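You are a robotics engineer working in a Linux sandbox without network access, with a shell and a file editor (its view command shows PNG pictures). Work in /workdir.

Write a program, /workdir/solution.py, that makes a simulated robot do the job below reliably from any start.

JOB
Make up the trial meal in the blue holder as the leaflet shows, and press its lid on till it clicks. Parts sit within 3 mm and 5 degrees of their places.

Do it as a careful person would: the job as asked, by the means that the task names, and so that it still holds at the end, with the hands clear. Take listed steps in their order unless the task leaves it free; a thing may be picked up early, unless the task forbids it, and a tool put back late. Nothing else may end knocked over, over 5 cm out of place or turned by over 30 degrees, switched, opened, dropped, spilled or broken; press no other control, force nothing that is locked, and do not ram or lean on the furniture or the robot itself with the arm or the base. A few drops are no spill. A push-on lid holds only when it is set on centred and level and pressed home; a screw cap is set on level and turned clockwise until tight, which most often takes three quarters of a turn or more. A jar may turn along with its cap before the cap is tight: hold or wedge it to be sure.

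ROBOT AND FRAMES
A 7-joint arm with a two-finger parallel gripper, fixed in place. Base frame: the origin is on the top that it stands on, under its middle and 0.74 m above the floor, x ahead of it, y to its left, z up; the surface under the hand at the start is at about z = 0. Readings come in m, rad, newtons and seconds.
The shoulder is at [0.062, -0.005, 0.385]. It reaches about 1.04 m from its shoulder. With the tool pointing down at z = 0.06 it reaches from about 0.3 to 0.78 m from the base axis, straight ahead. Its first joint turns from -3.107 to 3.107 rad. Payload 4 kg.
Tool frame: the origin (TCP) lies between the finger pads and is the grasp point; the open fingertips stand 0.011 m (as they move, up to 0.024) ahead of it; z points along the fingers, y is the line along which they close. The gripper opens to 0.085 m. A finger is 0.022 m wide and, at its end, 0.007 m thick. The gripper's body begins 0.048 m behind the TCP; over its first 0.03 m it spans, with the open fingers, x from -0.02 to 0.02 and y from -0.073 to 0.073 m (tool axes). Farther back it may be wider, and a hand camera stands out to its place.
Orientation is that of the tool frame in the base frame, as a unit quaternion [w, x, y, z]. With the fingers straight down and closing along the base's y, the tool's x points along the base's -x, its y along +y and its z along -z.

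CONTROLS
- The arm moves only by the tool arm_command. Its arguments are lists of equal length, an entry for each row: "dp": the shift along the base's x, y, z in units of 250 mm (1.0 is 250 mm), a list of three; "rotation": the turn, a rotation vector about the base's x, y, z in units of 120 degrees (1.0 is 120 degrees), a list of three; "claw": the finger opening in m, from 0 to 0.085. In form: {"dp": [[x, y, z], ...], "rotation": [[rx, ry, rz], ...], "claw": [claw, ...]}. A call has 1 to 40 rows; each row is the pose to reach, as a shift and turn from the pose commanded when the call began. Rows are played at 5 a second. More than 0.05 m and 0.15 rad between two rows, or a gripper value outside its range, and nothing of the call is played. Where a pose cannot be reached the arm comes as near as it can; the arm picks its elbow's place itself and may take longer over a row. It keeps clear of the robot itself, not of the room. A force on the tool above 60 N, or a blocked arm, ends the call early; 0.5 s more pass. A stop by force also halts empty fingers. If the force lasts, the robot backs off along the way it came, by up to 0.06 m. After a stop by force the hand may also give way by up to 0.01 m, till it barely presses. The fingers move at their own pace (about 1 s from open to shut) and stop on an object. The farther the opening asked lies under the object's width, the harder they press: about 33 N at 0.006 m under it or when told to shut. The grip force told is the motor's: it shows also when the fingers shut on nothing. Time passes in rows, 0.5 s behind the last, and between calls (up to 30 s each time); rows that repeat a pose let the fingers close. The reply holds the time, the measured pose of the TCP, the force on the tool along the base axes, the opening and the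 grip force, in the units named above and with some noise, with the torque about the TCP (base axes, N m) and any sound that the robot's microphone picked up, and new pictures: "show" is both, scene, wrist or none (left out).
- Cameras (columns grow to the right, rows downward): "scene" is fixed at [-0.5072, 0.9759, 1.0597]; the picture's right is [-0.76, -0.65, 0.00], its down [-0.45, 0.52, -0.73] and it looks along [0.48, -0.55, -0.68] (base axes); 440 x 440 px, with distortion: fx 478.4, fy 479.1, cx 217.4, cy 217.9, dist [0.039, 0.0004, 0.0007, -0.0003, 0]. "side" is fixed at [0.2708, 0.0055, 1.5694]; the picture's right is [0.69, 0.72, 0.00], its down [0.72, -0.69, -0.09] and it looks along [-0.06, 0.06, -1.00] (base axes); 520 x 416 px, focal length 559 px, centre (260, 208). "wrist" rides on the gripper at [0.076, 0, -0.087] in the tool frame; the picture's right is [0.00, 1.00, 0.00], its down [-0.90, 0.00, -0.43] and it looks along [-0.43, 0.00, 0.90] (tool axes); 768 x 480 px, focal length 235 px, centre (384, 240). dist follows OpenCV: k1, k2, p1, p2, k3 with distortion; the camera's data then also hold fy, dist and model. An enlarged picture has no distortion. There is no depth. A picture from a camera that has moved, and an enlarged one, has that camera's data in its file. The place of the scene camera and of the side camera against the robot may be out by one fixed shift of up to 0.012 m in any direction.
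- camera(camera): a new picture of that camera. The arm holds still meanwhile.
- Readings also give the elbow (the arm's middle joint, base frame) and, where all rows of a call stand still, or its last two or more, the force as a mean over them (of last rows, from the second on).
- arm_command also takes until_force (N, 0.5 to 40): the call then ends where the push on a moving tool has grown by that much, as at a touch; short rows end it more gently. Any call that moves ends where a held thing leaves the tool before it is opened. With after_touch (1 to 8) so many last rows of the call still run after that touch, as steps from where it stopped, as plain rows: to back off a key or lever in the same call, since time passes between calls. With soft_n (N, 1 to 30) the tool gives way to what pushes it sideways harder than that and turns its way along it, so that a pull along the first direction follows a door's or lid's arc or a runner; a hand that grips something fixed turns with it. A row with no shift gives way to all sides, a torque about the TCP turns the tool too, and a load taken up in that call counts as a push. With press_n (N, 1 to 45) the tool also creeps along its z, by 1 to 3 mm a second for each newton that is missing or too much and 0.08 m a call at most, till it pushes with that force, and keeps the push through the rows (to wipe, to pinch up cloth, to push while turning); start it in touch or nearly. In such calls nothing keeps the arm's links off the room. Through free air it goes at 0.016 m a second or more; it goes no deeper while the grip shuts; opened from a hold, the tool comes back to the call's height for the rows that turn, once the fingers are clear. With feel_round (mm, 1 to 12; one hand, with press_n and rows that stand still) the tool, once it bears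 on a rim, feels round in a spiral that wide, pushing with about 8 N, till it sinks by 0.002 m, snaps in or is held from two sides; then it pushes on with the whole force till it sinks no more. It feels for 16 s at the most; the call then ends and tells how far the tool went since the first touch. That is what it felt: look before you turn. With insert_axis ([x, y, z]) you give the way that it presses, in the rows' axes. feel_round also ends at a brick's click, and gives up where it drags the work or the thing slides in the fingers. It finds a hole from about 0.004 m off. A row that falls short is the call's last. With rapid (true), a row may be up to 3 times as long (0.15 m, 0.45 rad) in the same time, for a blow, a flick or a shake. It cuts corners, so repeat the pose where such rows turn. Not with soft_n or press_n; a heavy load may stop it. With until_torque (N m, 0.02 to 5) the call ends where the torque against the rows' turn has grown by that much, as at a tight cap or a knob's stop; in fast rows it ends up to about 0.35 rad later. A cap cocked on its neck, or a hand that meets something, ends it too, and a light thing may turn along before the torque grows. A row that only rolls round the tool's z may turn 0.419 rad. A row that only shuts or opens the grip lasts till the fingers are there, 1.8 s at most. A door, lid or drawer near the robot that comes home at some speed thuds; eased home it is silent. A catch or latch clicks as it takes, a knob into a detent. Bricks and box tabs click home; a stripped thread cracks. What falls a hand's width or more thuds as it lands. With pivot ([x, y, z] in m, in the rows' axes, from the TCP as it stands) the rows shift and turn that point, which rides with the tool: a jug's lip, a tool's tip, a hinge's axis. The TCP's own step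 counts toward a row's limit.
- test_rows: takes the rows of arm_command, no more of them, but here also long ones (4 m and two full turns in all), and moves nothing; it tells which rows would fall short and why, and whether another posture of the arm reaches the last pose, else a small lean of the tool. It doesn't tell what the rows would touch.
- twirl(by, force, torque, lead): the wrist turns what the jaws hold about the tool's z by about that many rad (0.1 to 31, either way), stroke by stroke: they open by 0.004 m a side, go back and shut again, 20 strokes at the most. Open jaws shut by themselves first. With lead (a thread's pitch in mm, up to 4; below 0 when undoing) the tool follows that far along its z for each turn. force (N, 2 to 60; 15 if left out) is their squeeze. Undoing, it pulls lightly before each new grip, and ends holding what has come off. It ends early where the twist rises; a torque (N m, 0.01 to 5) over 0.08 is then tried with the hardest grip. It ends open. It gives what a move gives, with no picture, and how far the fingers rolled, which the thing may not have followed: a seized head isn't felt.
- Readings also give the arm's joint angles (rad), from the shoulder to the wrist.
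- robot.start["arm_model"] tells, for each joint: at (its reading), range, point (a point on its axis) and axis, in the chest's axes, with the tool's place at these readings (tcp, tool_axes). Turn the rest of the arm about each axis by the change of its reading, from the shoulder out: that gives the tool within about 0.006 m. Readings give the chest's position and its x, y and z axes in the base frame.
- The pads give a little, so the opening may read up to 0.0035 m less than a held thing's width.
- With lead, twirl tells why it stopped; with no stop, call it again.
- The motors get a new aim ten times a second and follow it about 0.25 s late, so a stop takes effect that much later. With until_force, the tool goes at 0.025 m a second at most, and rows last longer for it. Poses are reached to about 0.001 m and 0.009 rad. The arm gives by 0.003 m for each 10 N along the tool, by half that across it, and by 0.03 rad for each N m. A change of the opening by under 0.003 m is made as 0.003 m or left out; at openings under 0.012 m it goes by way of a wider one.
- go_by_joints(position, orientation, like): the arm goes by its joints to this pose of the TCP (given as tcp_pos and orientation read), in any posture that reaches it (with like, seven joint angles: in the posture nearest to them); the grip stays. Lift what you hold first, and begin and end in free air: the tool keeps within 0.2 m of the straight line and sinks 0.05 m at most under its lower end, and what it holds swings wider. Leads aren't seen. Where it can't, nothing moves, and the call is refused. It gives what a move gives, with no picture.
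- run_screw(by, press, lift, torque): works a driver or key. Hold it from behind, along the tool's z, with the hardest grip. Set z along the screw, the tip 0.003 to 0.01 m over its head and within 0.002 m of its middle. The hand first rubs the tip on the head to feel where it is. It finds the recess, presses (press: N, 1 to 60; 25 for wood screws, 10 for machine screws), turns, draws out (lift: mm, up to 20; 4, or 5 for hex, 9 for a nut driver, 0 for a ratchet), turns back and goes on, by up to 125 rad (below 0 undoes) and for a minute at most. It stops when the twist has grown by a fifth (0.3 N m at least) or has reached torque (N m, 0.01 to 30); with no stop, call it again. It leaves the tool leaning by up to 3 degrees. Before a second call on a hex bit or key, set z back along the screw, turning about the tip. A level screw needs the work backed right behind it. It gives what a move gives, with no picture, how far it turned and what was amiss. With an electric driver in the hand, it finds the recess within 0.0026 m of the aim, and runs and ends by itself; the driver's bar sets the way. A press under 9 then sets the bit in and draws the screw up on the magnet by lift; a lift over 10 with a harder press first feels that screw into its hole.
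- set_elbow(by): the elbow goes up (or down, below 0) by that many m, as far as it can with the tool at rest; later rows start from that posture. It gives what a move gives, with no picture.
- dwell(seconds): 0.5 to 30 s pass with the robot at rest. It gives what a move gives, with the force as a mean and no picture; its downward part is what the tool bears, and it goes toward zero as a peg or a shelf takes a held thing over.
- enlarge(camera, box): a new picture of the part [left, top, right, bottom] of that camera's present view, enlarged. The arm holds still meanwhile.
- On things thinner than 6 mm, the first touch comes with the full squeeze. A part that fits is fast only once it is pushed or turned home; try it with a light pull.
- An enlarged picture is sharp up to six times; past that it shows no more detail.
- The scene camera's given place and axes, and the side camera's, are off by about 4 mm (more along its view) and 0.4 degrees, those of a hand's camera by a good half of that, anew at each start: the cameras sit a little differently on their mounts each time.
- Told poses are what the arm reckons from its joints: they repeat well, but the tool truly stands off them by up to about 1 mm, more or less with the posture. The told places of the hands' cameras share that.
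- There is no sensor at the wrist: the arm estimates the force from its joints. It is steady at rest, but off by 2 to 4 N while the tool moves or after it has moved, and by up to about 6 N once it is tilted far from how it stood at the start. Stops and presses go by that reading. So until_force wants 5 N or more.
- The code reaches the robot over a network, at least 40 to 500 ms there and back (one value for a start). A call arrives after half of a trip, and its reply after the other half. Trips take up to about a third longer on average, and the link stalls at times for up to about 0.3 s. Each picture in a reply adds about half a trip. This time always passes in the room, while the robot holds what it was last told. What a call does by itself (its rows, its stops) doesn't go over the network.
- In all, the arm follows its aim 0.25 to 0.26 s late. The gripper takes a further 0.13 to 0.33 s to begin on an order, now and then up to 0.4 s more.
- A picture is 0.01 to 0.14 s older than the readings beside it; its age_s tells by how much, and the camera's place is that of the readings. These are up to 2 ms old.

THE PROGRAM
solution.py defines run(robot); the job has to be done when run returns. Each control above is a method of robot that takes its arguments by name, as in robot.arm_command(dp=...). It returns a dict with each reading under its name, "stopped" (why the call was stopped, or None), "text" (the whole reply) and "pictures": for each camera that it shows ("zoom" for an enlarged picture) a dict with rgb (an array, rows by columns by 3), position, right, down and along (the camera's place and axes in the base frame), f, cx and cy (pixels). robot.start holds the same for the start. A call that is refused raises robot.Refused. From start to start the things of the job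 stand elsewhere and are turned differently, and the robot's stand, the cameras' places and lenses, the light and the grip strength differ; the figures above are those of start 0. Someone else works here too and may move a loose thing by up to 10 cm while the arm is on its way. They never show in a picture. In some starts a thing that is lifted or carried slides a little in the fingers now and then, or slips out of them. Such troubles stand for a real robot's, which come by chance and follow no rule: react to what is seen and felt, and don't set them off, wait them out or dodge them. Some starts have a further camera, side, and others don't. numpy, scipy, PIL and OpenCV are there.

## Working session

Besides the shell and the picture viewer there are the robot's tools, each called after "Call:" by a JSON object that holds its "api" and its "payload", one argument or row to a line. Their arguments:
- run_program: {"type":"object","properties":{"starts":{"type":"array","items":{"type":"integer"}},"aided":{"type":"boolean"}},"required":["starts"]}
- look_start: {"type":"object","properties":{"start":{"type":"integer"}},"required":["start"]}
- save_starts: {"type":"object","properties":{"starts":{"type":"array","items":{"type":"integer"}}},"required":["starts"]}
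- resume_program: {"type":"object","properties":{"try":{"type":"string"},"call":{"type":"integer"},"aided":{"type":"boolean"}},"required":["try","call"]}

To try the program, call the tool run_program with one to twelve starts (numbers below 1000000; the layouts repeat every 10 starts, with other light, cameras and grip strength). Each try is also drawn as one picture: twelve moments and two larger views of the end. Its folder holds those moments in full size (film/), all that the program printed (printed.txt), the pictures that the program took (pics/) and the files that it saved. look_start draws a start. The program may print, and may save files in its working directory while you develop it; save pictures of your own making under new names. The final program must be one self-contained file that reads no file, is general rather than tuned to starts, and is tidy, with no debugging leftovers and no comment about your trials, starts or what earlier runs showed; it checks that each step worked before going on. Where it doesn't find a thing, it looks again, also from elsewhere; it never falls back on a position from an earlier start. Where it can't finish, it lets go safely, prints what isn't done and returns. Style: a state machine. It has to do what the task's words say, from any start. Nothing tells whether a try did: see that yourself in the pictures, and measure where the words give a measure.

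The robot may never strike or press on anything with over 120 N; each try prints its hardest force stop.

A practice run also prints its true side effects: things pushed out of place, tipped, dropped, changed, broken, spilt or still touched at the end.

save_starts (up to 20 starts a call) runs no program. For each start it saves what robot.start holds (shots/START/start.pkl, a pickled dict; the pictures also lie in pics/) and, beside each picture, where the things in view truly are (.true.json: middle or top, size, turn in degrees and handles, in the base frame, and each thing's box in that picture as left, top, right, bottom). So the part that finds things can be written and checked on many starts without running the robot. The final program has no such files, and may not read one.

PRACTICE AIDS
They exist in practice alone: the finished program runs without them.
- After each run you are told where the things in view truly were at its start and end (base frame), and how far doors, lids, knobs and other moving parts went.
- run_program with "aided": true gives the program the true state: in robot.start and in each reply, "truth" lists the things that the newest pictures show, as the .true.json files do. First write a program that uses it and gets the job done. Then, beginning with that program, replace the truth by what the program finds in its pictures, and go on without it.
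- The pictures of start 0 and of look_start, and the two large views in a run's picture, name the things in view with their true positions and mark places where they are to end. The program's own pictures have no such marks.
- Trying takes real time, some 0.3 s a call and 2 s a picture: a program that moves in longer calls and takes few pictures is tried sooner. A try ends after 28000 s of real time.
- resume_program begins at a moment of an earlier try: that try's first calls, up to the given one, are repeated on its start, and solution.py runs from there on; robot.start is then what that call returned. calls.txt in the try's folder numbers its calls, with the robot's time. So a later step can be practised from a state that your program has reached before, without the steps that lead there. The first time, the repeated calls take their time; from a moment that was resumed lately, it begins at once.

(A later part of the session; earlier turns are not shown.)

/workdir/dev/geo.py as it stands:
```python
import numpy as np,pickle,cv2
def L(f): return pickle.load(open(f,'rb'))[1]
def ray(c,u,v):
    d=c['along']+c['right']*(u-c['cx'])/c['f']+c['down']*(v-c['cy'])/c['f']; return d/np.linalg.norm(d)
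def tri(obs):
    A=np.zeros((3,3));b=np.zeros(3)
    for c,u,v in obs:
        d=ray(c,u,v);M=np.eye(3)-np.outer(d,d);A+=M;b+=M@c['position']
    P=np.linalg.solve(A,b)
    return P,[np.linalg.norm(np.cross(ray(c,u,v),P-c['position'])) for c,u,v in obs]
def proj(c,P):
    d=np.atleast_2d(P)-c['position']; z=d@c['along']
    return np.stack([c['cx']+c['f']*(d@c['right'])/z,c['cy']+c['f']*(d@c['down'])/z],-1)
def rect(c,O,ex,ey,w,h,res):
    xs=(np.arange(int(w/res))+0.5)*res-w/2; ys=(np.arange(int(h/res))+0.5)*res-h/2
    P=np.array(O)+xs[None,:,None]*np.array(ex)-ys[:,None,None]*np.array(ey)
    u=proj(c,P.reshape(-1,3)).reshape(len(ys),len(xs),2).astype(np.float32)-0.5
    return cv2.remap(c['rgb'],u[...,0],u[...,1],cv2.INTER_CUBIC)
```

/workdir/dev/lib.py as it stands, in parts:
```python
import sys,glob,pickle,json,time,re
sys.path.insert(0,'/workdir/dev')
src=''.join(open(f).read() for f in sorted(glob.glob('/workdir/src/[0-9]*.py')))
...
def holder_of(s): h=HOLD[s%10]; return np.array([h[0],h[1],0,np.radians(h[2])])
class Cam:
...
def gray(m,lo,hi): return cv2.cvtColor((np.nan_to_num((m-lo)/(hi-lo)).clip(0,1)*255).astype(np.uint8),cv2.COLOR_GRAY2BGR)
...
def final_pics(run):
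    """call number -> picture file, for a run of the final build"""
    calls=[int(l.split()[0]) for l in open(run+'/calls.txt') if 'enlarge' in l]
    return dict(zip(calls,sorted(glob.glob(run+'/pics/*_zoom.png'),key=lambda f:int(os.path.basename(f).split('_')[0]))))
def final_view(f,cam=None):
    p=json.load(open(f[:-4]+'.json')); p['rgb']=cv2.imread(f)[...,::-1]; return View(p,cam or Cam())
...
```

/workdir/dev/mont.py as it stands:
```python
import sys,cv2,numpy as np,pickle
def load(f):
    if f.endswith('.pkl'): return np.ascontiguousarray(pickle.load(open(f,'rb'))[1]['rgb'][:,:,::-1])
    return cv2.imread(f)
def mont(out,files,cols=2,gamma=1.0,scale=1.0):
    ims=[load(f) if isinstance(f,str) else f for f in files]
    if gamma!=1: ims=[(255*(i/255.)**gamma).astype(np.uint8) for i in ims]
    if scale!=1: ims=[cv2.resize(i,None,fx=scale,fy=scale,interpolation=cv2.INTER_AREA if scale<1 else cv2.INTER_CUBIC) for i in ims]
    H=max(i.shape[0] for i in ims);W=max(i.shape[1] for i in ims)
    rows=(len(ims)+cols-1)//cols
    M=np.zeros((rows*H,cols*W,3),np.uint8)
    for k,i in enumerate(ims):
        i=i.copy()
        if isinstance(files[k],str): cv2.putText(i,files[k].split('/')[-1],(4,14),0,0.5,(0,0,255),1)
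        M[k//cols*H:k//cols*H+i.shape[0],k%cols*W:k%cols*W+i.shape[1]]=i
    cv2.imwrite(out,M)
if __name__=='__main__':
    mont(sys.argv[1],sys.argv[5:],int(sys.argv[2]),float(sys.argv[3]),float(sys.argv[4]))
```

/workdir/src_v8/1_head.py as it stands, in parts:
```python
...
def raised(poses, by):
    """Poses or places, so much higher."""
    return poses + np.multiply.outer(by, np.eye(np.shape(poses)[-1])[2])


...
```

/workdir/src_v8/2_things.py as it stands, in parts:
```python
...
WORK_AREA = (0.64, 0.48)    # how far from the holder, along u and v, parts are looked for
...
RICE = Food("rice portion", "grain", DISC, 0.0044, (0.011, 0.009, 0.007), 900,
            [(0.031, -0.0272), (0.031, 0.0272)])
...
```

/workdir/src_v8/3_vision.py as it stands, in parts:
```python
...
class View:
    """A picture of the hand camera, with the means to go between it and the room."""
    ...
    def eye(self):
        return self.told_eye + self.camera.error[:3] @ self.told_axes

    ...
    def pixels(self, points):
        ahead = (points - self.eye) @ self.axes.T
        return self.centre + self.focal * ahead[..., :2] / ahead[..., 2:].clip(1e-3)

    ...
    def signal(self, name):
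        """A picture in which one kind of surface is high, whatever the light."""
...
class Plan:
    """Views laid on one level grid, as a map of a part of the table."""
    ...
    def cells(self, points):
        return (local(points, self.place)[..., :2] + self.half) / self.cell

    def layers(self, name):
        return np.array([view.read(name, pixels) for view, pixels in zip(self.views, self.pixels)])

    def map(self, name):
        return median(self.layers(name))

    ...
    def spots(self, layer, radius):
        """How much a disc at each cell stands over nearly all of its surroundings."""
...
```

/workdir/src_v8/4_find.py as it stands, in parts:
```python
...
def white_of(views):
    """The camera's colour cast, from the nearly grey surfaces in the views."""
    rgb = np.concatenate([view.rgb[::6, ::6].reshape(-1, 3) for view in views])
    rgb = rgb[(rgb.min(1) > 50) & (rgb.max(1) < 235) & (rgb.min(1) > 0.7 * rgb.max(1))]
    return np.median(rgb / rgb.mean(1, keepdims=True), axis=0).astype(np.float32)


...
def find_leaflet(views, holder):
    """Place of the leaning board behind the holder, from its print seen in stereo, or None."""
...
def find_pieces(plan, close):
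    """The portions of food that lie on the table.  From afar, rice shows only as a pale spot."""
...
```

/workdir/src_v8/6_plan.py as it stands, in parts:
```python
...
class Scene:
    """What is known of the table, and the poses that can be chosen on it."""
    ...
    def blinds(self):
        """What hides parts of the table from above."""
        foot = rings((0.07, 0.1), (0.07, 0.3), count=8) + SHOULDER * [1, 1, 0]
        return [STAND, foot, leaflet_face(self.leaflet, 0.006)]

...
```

```bash
cd /workdir; python3 dev/judge.py <<'E'
65|382 41 27 -135|420 26 27 466 73 27 419 73 27 443 96 27 444 51 26 396 49 27 391 101 21 414 125 21 368 78 21 379 0 24 341 39 24 352 -41 23 299 11 23 325 -16 23|382 41 52 45
66|380 42 27 -135|465 73 27 418 74 27 395 50 27 441 50 27 441 97 27 418 27 27 390 103 21 412 126 21 366 79 21 340 39 24 378 1 24 298 12 23 324 -15 23 351 -40 23|380 42 52 45
67|310 -29 27 -135|326 -21 27 371 -21 27 372 26 27 348 2 27 395 3 27 348 -45 27 343 54 21 320 31 21 297 9 21 308 -70 24 270 -31 24 253 -86 23 227 -59 23 279 -111 23|310 -29 52 45
69|381 43 27 -135|396 50 27 442 97 27 418 74 27 419 27 27 442 50 27 467 73 27 367 79 21 391 102 21 414 125 21 380 1 24 340 39 24 352 -41 23 299 10 23 326 -15 23|381 43 52 45
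70|239 201 27 -90|277 283 27 277 217 27 243 249 27 277 250 27 244 216 27 243 283 27 203 249 21 203 217 21 204 283 21 267 170 24 212 169 24 275 120 23 239 120 23 203 119 23|239 201 52 90
E
python3 - <<'E'
import sys; sys.path.insert(0,'dev')
from lib import *
run='runs/058_start68'; P=final_pics(run); ims=[]
p0=np.array([0.114,-0.345,0.024]); out=[]
for n,f in P.items():
    j=json.load(open(f[:-4]+'.json')); j['rgb']=np.zeros((480,768,3)); v=View(j,Cam()); px=v.pixels(p0)
    if (px>0).all() and (px<(768,480)).all(): out.append((n,px,v.focal/np.linalg.norm(p0-v.eye),v.eye))
for n,px,s,e in out:
    im=cv2.imread(P[n]); h=int(0.07*s); c=cv2.getRectSubPix(im,(2*h,2*h),tuple(px)); c=cv2.resize(c,(250,250)); cv2.putText(c,f'{n} z{e[2]:.2f}',(5,20),0,0.6,(0,0,255),2); ims.append(c)
print(len(ims)); ims=ims[:24]; ims+=[ims[0]*0]*(-len(ims)%6)
cv2.imwrite('v/a.png',np.vstack([np.hstack(ims[i:i+6]) for i in range(0,len(ims),6)]))
E
```

```text
65 food vs tray 2.3 vs holder 1.8 heights ok True | tray 1.4 z 27.0 yaw 0.0 | lid 0.0 z 52.0 yaw 0.0
66 food vs tray 1.9 vs holder 2.5 heights ok True | tray 1.8 z 27.0 yaw 0.0 | lid 0.0 z 52.0 yaw 0.0
67 food vs tray 2.1 vs holder 1.9 heights ok True | tray 1.3 z 27.0 yaw 0.0 | lid 0.0 z 52.0 yaw 0.0
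69 food vs tray 2.6 vs holder 1.6 heights ok True | tray 1.0 z 27.0 yaw 0.0 | lid 0.0 z 52.0 yaw 0.0
70 food vs tray 2.0 vs holder 1.6 heights ok True | tray 1.4 z 27.0 yaw 0.0 | lid 0.0 z 52.0 yaw 0.0
37
```

View /workdir/v/a.png

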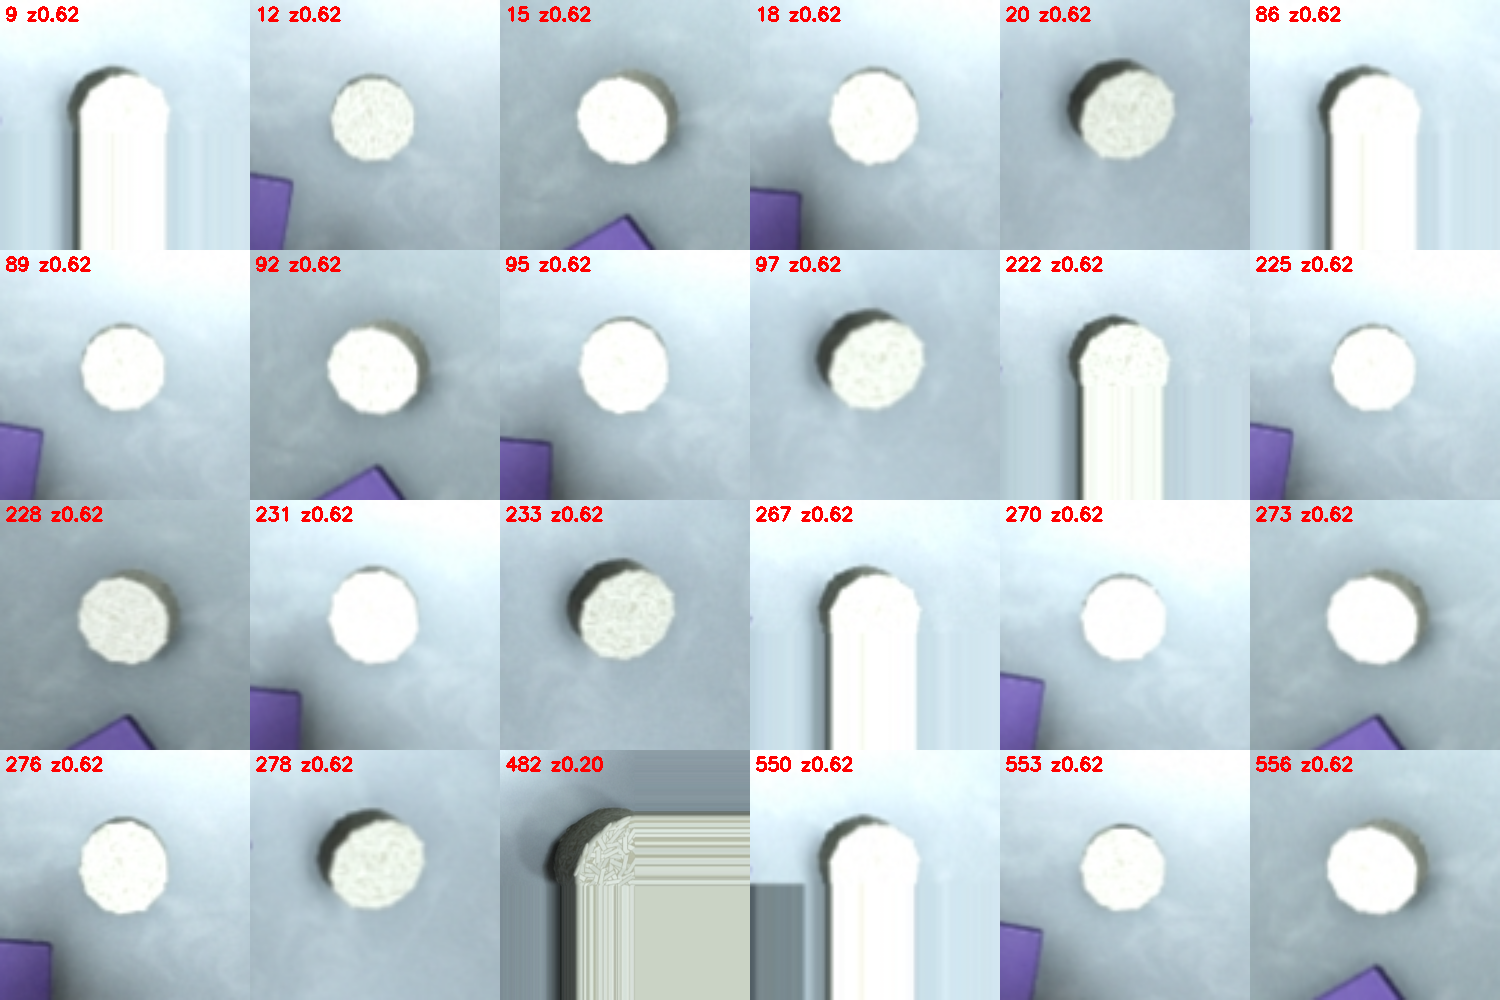

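```bash
cd /workdir; cat > dev/r68.py <<'E'
import sys; sys.path.insert(0,'/workdir/dev')
from lib import *
run='/workdir/runs/058_start68'; P=final_pics(run); ims=[]
p0=np.array([0.114,-0.345,0.024]); out=[]
for n,f in P.items():
    j=json.load(open(f[:-4]+'.json')); j['rgb']=np.zeros((480,768,3)); v=View(j,Cam()); px=v.pixels(p0)
    if (px>0).all() and (px<(768,480)).all() and v.eye[2]<0.6 and n>500: out.append((n,px,v.focal/np.linalg.norm(p0-v.eye),v.eye))
cam=Cam(); cam.white=white_of([final_view(P[k]) for k in list(P)[:11]]); print(cam.white, list(P)[-110:])
for n,px,s,e in out:
    v=final_view(P[n],cam); im=cv2.imread(P[n]); cv2.putText(im,f'{n} z{e[2]:.2f}',(5,30),0,1,(0,0,255),2)
    ims.append(cv2.resize(np.vstack([im,gray(v.signal('grain'),0,0.13)]),None,fx=0.55,fy=0.55))
print(len(ims)); ims=ims[:3]
cv2.imwrite('/workdir/v/a.png',np.hstack(ims))
E
python3 dev/r68.py
```

```text
[0.917 1.026 1.057] [440, 445, 449, 451, 464, 469, 480, 482, 484, 492, 497, 499, 501, 512, 517, 519, 521, 532, 538, 540, 542, 544, 547, 550, 553, 556, 559, 561, 563, 566, 568, 570, 572, 574, 576, 578, 580, 582, 584, 586, 588, 590, 592, 594, 596, 599, 601, 603, 606, 610, 614, 617, 619, 621, 623, 625, 627, 629, 631, 633, 635, 637, 639, 641, 643, 646, 648, 650, 652, 654, 657, 660, 662, 664, 667, 669, 671, 673, 675, 677, 679, 681, 683, 685, 687, 689, 691, 693, 695, 697, 700, 702, 704, 707, 711, 715, 718, 720, 722, 724, 726, 729, 731, 733, 736, 738, 740, 742, 744, 746]
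6
```

View /workdir/v/a.png

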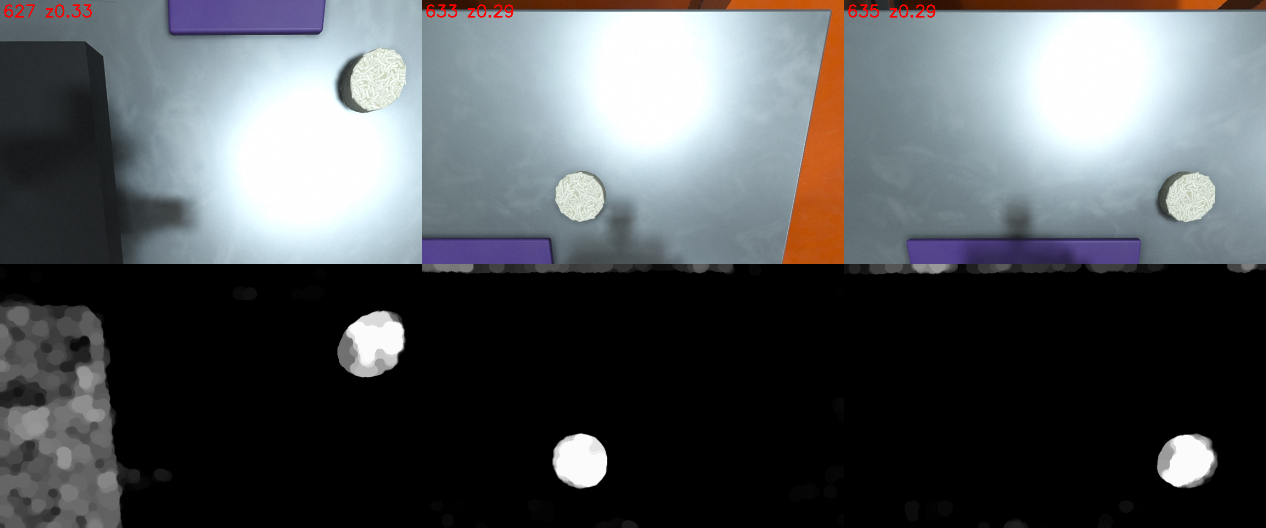

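```bash
cd /workdir; cat >> dev/r68.py <<'E'
K=list(P); h=holder_of(68); V0=[final_view(P[k],cam) for k in K[:11]]; leaf=find_leaflet(V0,h); print('leaflet',leaf)
for k in K[-92:]:
    j=json.load(open(P[k][:-4]+'.json')); print(k,np.round(j['position'],2).tolist(),round(j['f']),end='; ')
V=[final_view(P[k],cam) for k in K if 568<=k<=635]
plan=Plan(V,raised(h,0.024),WORK_AREA,0.0025,Scene(leaflet=leaf).blinds())
print([(p.food.name,p.foot,round(float(p.score),3)) for p in find_pieces(plan,True)])
c=np.round(plan.cells(p0)).astype(int); Ls=plan.layers('grain'); print(Ls[:,c[1],c[0]])
cv2.imwrite('/workdir/v/a.png',np.hstack([gray(plan.map('grain'),-0.03,0.13),gray(plan.map('line'),4,7),gray(plan.spots(plan.map('grain'),RICE.radius),-0.03,0.1)]))
E
python3 dev/r68.py | tail -n +3
```

```text
leaflet [ 0.465  0.197  0.    -1.676]
538 [0.24, 0.15, 0.32] 585; 540 [0.23, 0.58, 0.2] 753; 542 [0.29, 0.39, 0.62] 426; 544 [0.47, 0.19, 0.62] 426; 547 [0.5, -0.08, 0.62] 426; 550 [0.38, -0.32, 0.62] 426; 553 [0.14, -0.44, 0.62] 426; 556 [-0.16, -0.39, 0.62] 426; 559 [0.1, -0.45, 0.62] 426; 561 [0.43, -0.26, 0.62] 426; 563 [0.49, 0.11, 0.62] 426; 566 [0.35, 0.34, 0.62] 426; 568 [0.14, 0.44, 0.62] 426; 570 [0.24, 0.15, 0.32] 588; 572 [0.23, 0.59, 0.2] 753; 574 [-0.12, 0.69, 0.29] 509; 576 [0.06, 0.69, 0.29] 509; 578 [0.24, 0.69, 0.29] 509; 580 [0.42, 0.69, 0.29] 509; 582 [0.55, 0.64, 0.29] 545; 584 [0.6, 0.51, 0.29] 509; 586 [0.42, 0.51, 0.29] 509; 588 [0.24, 0.51, 0.29] 509; 590 [0.06, 0.51, 0.29] 509; 592 [-0.12, 0.51, 0.29] 509; 594 [-0.12, 0.33, 0.29] 509; 596 [0.06, 0.33, 0.29] 509; 599 [0.24, 0.33, 0.29] 509; 601 [0.42, 0.33, 0.29] 509; 603 [0.42, 0.15, 0.29] 509; 606 [0.24, 0.15, 0.29] 509; 610 [-0.14, -0.05, 0.29] 528; 614 [0.26, -0.01, 0.33] 610; 617 [0.42, -0.03, 0.29] 509;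 619 [0.63, -0.03, 0.38] 672; 621 [0.6, -0.21, 0.29] 509; 623 [0.42, -0.21, 0.29] 509; 625 [0.24, -0.21, 0.33] 588; 627 [0.06, -0.21, 0.33] 588; 629 [-0.12, -0.21, 0.29] 509; 631 [-0.12, -0.39, 0.29] 509; 633 [0.06, -0.39, 0.29] 509; 635 [0.24, -0.39, 0.29] 509; 637 [0.42, -0.39, 0.29] 509; 639 [0.6, -0.39, 0.29] 509; 641 [0.24, 0.15, 0.37] 701; 643 [0.24, 0.01, 0.29] 918; 646 [0.29, 0.39, 0.62] 426; 648 [0.47, 0.19, 0.62] 426; 650 [0.5, -0.08, 0.62] 426; 652 [0.38, -0.32, 0.62] 426; 654 [0.14, -0.44, 0.62] 426; 657 [-0.16, -0.39, 0.62] 426; 660 [0.1, -0.45, 0.62] 426; 662 [0.43, -0.26, 0.62] 426; 664 [0.5, 0.12, 0.62] 426; 667 [0.35, 0.34, 0.62] 426; 669 [0.14, 0.44, 0.62] 426; 671 [0.24, 0.15, 0.32] 585; 673 [0.23, 0.58, 0.2] 753; 675 [-0.12, 0.69, 0.29] 509; 677 [0.06, 0.69, 0.29] 509; 679 [0.24, 0.69, 0.29] 509; 681 [0.42, 0.69, 0.29] 509; 683 [0.55, 0.64, 0.29] 545; 685 [0.6, 0.51, 0.29] 509; 687 [0.42, 0.51, 0.29] 509; 689 [0.24, 0.51, 0.29] 509; 691 [0.06, 0.51, 0.29] 509; 693 [-0.12, 0.51, 0.29] 509; 695 [-0.12, 0.33, 0.29] 509; 697 [0.06, 0.33, 0.29] 509; 700 [0.24, 0.33, 0.29] 509; 702 [0.42, 0.33, 0.29] 509; 704 [0.42, 0.15, 0.29] 509; 707 [0.24, 0.15, 0.29] 509; 711 [-0.14, -0.05, 0.29] 528; 715 [0.26, -0.01, 0.33] 610; 718 [0.42, -0.03, 0.29] 509; 720 [0.63, -0.03, 0.38] 672; 722 [0.6, -0.21, 0.29] 509; 724 [0.42, -0.21, 0.29] 509; 726 [0.24, -0.21, 0.33] 588; 729 [0.06, -0.21, 0.33] 588; 731 [-0.12, -0.21, 0.29] 509; 733 [-0.12, -0.39, 0.29] 509; 736 [0.06, -0.39, 0.29] 509; 738 [0.24, -0.39, 0.29] 509; 740 [0.42, -0.39, 0.29] 509; 742 [0.6, -0.39, 0.29] 509; 744 [0.24, 0.15, 0.37] 701; 746 [0.24, 0.01, 0.29] 918; [('rice portion', array([ 0.115, -0.347,  0.   ]), 0.126), ('pea portion', array([ 0.28 , -0.212,  0.   ]), 0.124), ('pea portion', array([ 0.513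, -0.165,  0.   ]), 0.11), ('meatball', array([0.248, 0.163, 0.   ]), 0.104), ('meatball', array([0.283, 0.165, 0.   ]), 0.103), ('gravy pellet', array([0.208, 0.163, 0.   ]), 0.101), ('pea portion', array([0.385, 0.125, 0.   ]), 0.094), ('gravy pellet', array([0.208, 0.198, 0.   ]), 0.086), ('meatball', array([0.248, 0.2  , 0.   ]), 0.081), ('gravy pellet', array([0.205, 0.23 , 0.   ]), 0.074), ('meatball', array([0.283, 0.23 , 0.   ]), 0.073), ('meatball', array([0.283, 0.2  , 0.   ]), 0.063), ('meatball', array([0.248, 0.233, 0.   ]), 0.059), ('rice portion', array([0.183, 0.25 , 0.   ]), 0.047), ('rice portion', array([0.185, 0.05 , 0.   ]), 0.04), ('rice portion', array([0.295, 0.05 , 0.   ]), 0.037)]
[  nan   nan   nan   nan   nan   nan   nan   nan   nan   nan   nan   nan   nan   nan   nan   nan   nan   nan   nan   nan   nan   nan   nan   nan   nan   nan 0.128   nan   nan 0.128 0.128]
```

View /workdir/v/a.png

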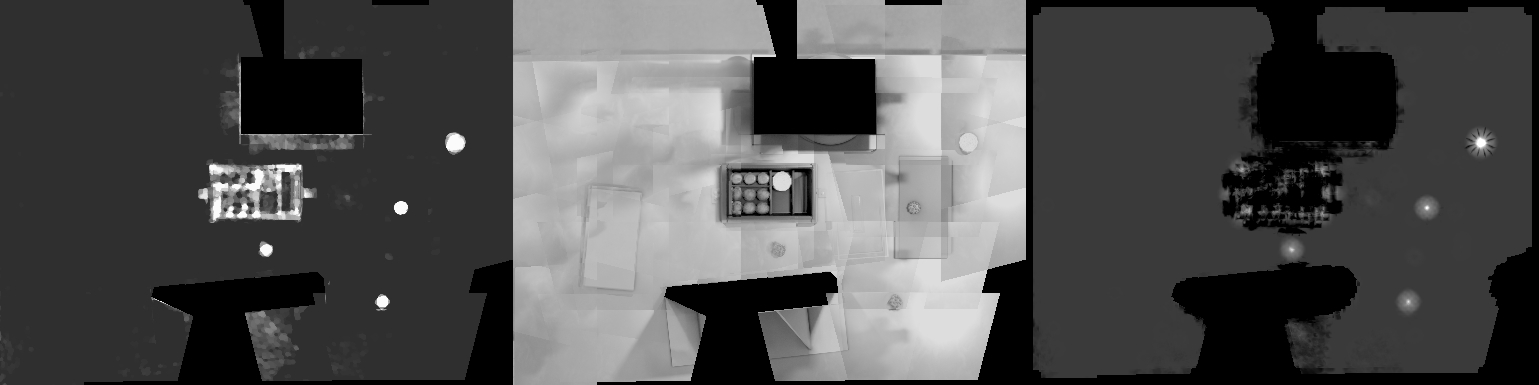

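```bash
cd /workdir; wc -l src/*.py solution.py; cat src/1_head.py src/2_things.py
```

```text
   105 src/1_head.py
   147 src/2_things.py
   220 src/3_vision.py
   350 src/4_find.py
   268 src/5_motion.py
   352 src/6_plan.py
   623 src/7_job.py
  2069 solution.py
  4134 total
"""Make up the trial meal in the blue holder and press its lid on.

All lengths are in metres.  A pose of the hand is [x, y, z, heading, lean, bank]: the heading
points from the fingers to the hand camera, a positive lean tips the wrist that way, and a bank
tips it sideways.  A flat thing has a place [x, y, z, yaw], with a lean and a bank too if it lies
askew; the tray's own axes are u (to the right, facing the leaflet) and v (towards the leaflet).
"""
import itertools
from collections import Counter
from contextlib import suppress
from dataclasses import dataclass, field, replace
from functools import lru_cache

import cv2
import numpy as np
from scipy import ndimage
from scipy.optimize import linear_sum_assignment
from scipy.spatial.transform import Rotation

UP = np.array([0.0, 0.0, 1.0])


# ---------------------------------------------------------------------------------- geometry

def wrap(angle):
    return (angle + np.pi) % (2 * np.pi) - np.pi


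def turn(heading, lean=0.0, bank=0.0):
    """Axes, as columns, turned about z, then about their own y, then about their own x."""
    (ch, cl, cb), (sh, sl, sb) = np.cos([heading, lean, bank]), np.sin([heading, lean, bank])
    axes = np.array([(ch * cl, ch * sl * sb - sh * cb, ch * sl * cb + sh * sb),
                     (sh * cl, sh * sl * sb + ch * cb, sh * sl * cb - ch * sb),
                     (-sl, cl * sb, cl * cb)])
    return np.moveaxis(axes, (0, 1), (-2, -1))


def angles_of(axes):
    """The heading, lean and bank of these axes."""
    return np.array([np.arctan2(axes[1, 0], axes[0, 0]), np.arcsin(-axes[2, 0]),
                     np.arctan2(axes[2, 1], axes[2, 2])])


def put(points, place):
    """Points given in a thing's own axes, in the base frame."""
    return np.asarray(points) @ turn(*place[3:]).T + place[:3]


def local(points, place):
    """Points given in the base frame, in a thing's own axes."""
    return (np.asarray(points) - place[:3]) @ turn(*place[3:])


def raised(poses, by):
    """Poses or places, so much higher."""
    return poses + np.multiply.outer(by, np.eye(np.shape(poses)[-1])[2])


def corners(*layers):
    """Corners of level rectangles, each given as (half length, half width, height)."""
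    return np.array([(i * a, j * b, z) for a, b, z in layers
                     for i, j in ((-1, -1), (1, -1), (1, 1), (-1, 1))])


def sides_of(outline):
    """The sides of a closed outline, as pairs of points."""
    return list(zip(outline, np.roll(outline, 1, 0)))


def rings(*layers, count=32):
    """Points on level circles, each given as (radius, height)."""
    angles = np.arange(count) * 2 * np.pi / count
    return np.array([(r * np.cos(a), r * np.sin(a), z) for r, z in layers for a in angles])


def around(centre, half):
    """Corners of a flat box round a point."""
    return corners((half, half, -0.012), (half, half, 0.012)) + centre


def apart(a, b):
    """Distance as seen from above."""
    return np.linalg.norm(np.asarray(a)[..., :2] - np.asarray(b)[..., :2], axis=-1)


class Solid:
    """An obstacle: a box, blown up sideways by a radius and then all round by a skin."""

    def __init__(self, centre, half, axes=np.eye(3), radius=0.0, skin=0.0):
        self.centre, self.half, self.axes = np.array(centre), half, axes
        self.radius, self.skin = radius, skin
        self.top = centre[2] + np.abs(axes[2]) @ half + skin + radius * (axes[2, 2] < 1)

    @classmethod
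    def block(cls, place, u, v, top, margin=0.0):
        """The block that spans the ranges u and v of a thing's axes, up to a height in it."""
        half = (np.ptp(u) / 2, np.ptp(v) / 2, top + margin)
        return cls(put((np.mean(u), np.mean(v), 0), place), half, turn(place[3]), margin)

    def distance(self, points):
        x, y, z = np.moveaxis(np.abs((points - self.centre) @ self.axes) - self.half, -1, 0)
        flat = np.hypot(x.clip(0), y.clip(0)) + np.maximum(x, y).clip(None, 0) - self.radius
        return np.hypot(flat.clip(0), z.clip(0)) + np.maximum(flat, z).clip(None, 0) - self.skin


# ------------------------------------------------------------------------ the things of the job

HOLDER = corners((0.118, 0.074, 0.0), (0.118, 0.074, 0.0207))
HOLDER_FLOOR, HOLDER_TOP = 0.008, 0.023
TRAY = corners((0.101, 0.057, 0.0), (0.107, 0.063, 0.0365), (0.107, 0.063, 0.038))
TRAY_FLOOR, TRAY_RIM, DIVIDER_TOP = 0.004, 0.038, 0.0205
TRAY_INSIDE = (0.099, 0.055)
DIVIDERS = [((0.001, 0.005), (-0.055, 0.055)), ((0.057, 0.061), (-0.055, 0.055)),
            ((-0.099, 0.001), (-0.017, -0.013))]
LID = corners((0.1105, 0.0665, 0.0), (0.1105, 0.0665, 0.008))
LID_RIM = corners((0.1098, 0.0658, 0.004))      # the middle of the band that its skirt shows as
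LID_HANDLE, LID_PLATE, LID_TOP = (0.045, 0.011), 0.009, 0.025
LID_SEAT = 0.031            # height of a closed lid's lower edge over the tray's foot
LEAFLET_WIDTH, LEAFLET_LENGTH, LEAFLET_LEAN = 0.42, 0.30, np.radians(30)
WORK_AREA = (0.64, 0.48)    # how far from the holder, along u and v, parts are looked for
MAT_TOP = 0.01


@dataclass(eq=False)
class Flat:
    """The tray or the lid, as the camera sees it and the fingers take it."""
    name: str
    body: np.ndarray
    signal: str         # the picture signal in which its edges show
    steep: float        # how much that changes there for each pixel, at the least
    rough: float        # how unevenly they show
    width: float        # of the part that the fingers shut on
    grips: list         # points of that part for the fingertips, each with a heading
    lines: list         # its edges that show from above, as pairs of points


FLAT_TRAY = Flat("tray", TRAY, "dark", 0.03, 0.0005, 0.004,     # taken by a divider
                 [(0.003, 0.003, 0.009, side * np.pi / 2) for side in (1, -1)],
                 sides_of(TRAY[-4:]) + [np.c_[u, v, [DIVIDER_TOP] * 2] for u, v in DIVIDERS])
FLAT_LID = Flat("lid", LID_RIM, "line", 0.005, 0.0008, 0.022,   # taken by its handle
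                [(0.007, 0, 0.0125, 0), (-0.007, 0, 0.0125, np.pi)],
                sides_of(LID[:4]) + sides_of(LID[4:]) + sides_of(corners((*LID_HANDLE, LID_TOP))))


@dataclass(eq=False)
class Food:
    name: str
    signal: str         # the picture signal in which it stands out
    body: np.ndarray    # points on its surface, about the middle of its foot
    squeeze: float      # how much less than its width to ask for: it holds, and leaves no dent
    bites: tuple        # how far under its top the fingertips may take it, the surest first
    bounce: float       # how much a fall speaks against a way to put it down, for each metre
    slots: list         # its places (u, v) in the tray, in an order that leaves the fingers room

    @property
    def on_black(self):
        """The signal in which it stands out from the tray."""
        return "light" if self.signal == "grain" else self.signal

    @property
    def radius(self):
        return self.body[:, 0].max()

    @property
    def height(self):
        return self.body[:, 2].max()


SPHERE = rings(*[(0.015 * np.sin(a), 0.015 - 0.015 * np.cos(a))
                 for a in np.linspace(0, np.pi, 13)], count=24)
PELLET = rings((0.015, 0.0), (0.014, 0.0175), (0.0125, 0.019))
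DISC = rings((0.0235, 0.0), (0.0235, 0.022), (0.022, 0.024))
LUMP = rings((0.013, 0.0), (0.0155, 0.003), (0.0155, 0.019), (0.013, 0.022))
MEATBALL = Food("meatball", "red", SPHERE, 0.0052, (0.020, 0.017, 0.014), 2000,
                [(-0.0823, 0.004), (-0.0823, 0.038), (-0.0157, 0.038),
                 (-0.049, 0.038), (-0.049, 0.004), (-0.0157, 0.004)])
GRAVY = Food("gravy pellet", "red", PELLET, 0.0054, (0.010, 0.0085, 0.007), 900,
             [(-0.0823, -0.036), (-0.0157, -0.036), (-0.049, -0.036)])
RICE = Food("rice portion", "grain", DISC, 0.0044, (0.011, 0.009, 0.007), 900,
            [(0.031, -0.0272), (0.031, 0.0272)])
PEAS = Food("pea portion", "green", LUMP, 0.0023, (0.011, 0.0095, 0.008), 900,
            [(0.080, -0.0363), (0.080, 0.0363), (0.080, 0.0)])
RECIPE = (MEATBALL, GRAVY, RICE, PEAS)      # in the leaflet's order


@dataclass(eq=False)
class Piece:
    """One portion of food where it was last seen; a tilt turns it about its middle."""
    food: Food
    foot: np.ndarray
    score: float = 1.0          # how plainly it showed
    tilt: tuple = (0.0, 0.0)    # rotation vector about the base's x and y
    sure: bool = False          # whether a close look has told what it is
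    attempts: int = 0           # how often it has been shoved in vain, or could not be taken

    @property
    def middle(self):
        return self.foot + UP * self.food.height / 2

    @property
    def axes(self):
        return Rotation.from_rotvec([*self.tilt, 0]).as_matrix()

    @property
    def body(self):
        return (self.food.body - UP * self.food.height / 2) @ self.axes.T + self.middle

    @property
    def top(self):
        body = self.body
        return np.r_[body[body[:, 2] > body[:, 2].max() - 0.002, :2].mean(0), body[:, 2].max()]

    def may_be(self, food):
        return self.food is food or self.food.signal == food.signal and not self.sure

    def solid(self, give=0.0):
        """As an obstacle, which may be counted on to give way sideways by so much."""
        radius, half = self.food.radius - give, self.food.height / 2
        if self.food is MEATBALL:
            return Solid(self.foot, (0, 0, half), skin=radius + 0.0015)
        return Solid(self.middle, (0, 0, half), self.axes, radius, 0.0015)


def walls(place, inside, outside, top, margin):
    (a, b), (c, d) = inside, outside
    spans = [((-c, -a), (-d, d)), ((a, c), (-d, d)), ((-c, c), (-d, -b)), ((-c, c), (b, d))]
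    return [Solid.block(place, u, v, top, margin) for u, v in spans]


def holder_solids(place):
    return walls(place, (0.103, 0.059), HOLDER[:, :2].max(0), HOLDER_TOP, 0.002)


def tray_solids(place):
    return (walls(place, TRAY_INSIDE, TRAY[:, :2].max(0), TRAY_RIM, 0.002)
            + [Solid.block(place, u, v, DIVIDER_TOP, 0.002) for u, v in DIVIDERS]
            + [Solid(place[:3], (*TRAY_INSIDE, TRAY_FLOOR + 0.001), turn(place[3]))])


def lid_solids(place):
    return [Solid(place[:3], (*LID[:, :2].max(0), LID_PLATE + 0.001), turn(place[3]), 0.002),
            Solid(place[:3], (*LID_HANDLE, LID_TOP + 0.002), turn(place[3]), 0.003)]


def leaflet_solids(place):
    axes = turn(place[3]) @ Rotation.from_rotvec([-LEAFLET_LEAN, 0, 0]).as_matrix()
    side = LEAFLET_WIDTH / 2
    board = Solid(place[:3] + axes @ [0, 0.003, LEAFLET_LENGTH / 2],
                  (side, 0.003, LEAFLET_LENGTH / 2 + 0.012), axes, 0.012)
    return [board, Solid.block(place, (-side, side), (0.0, 0.17), 0.006, 0.005)]
```

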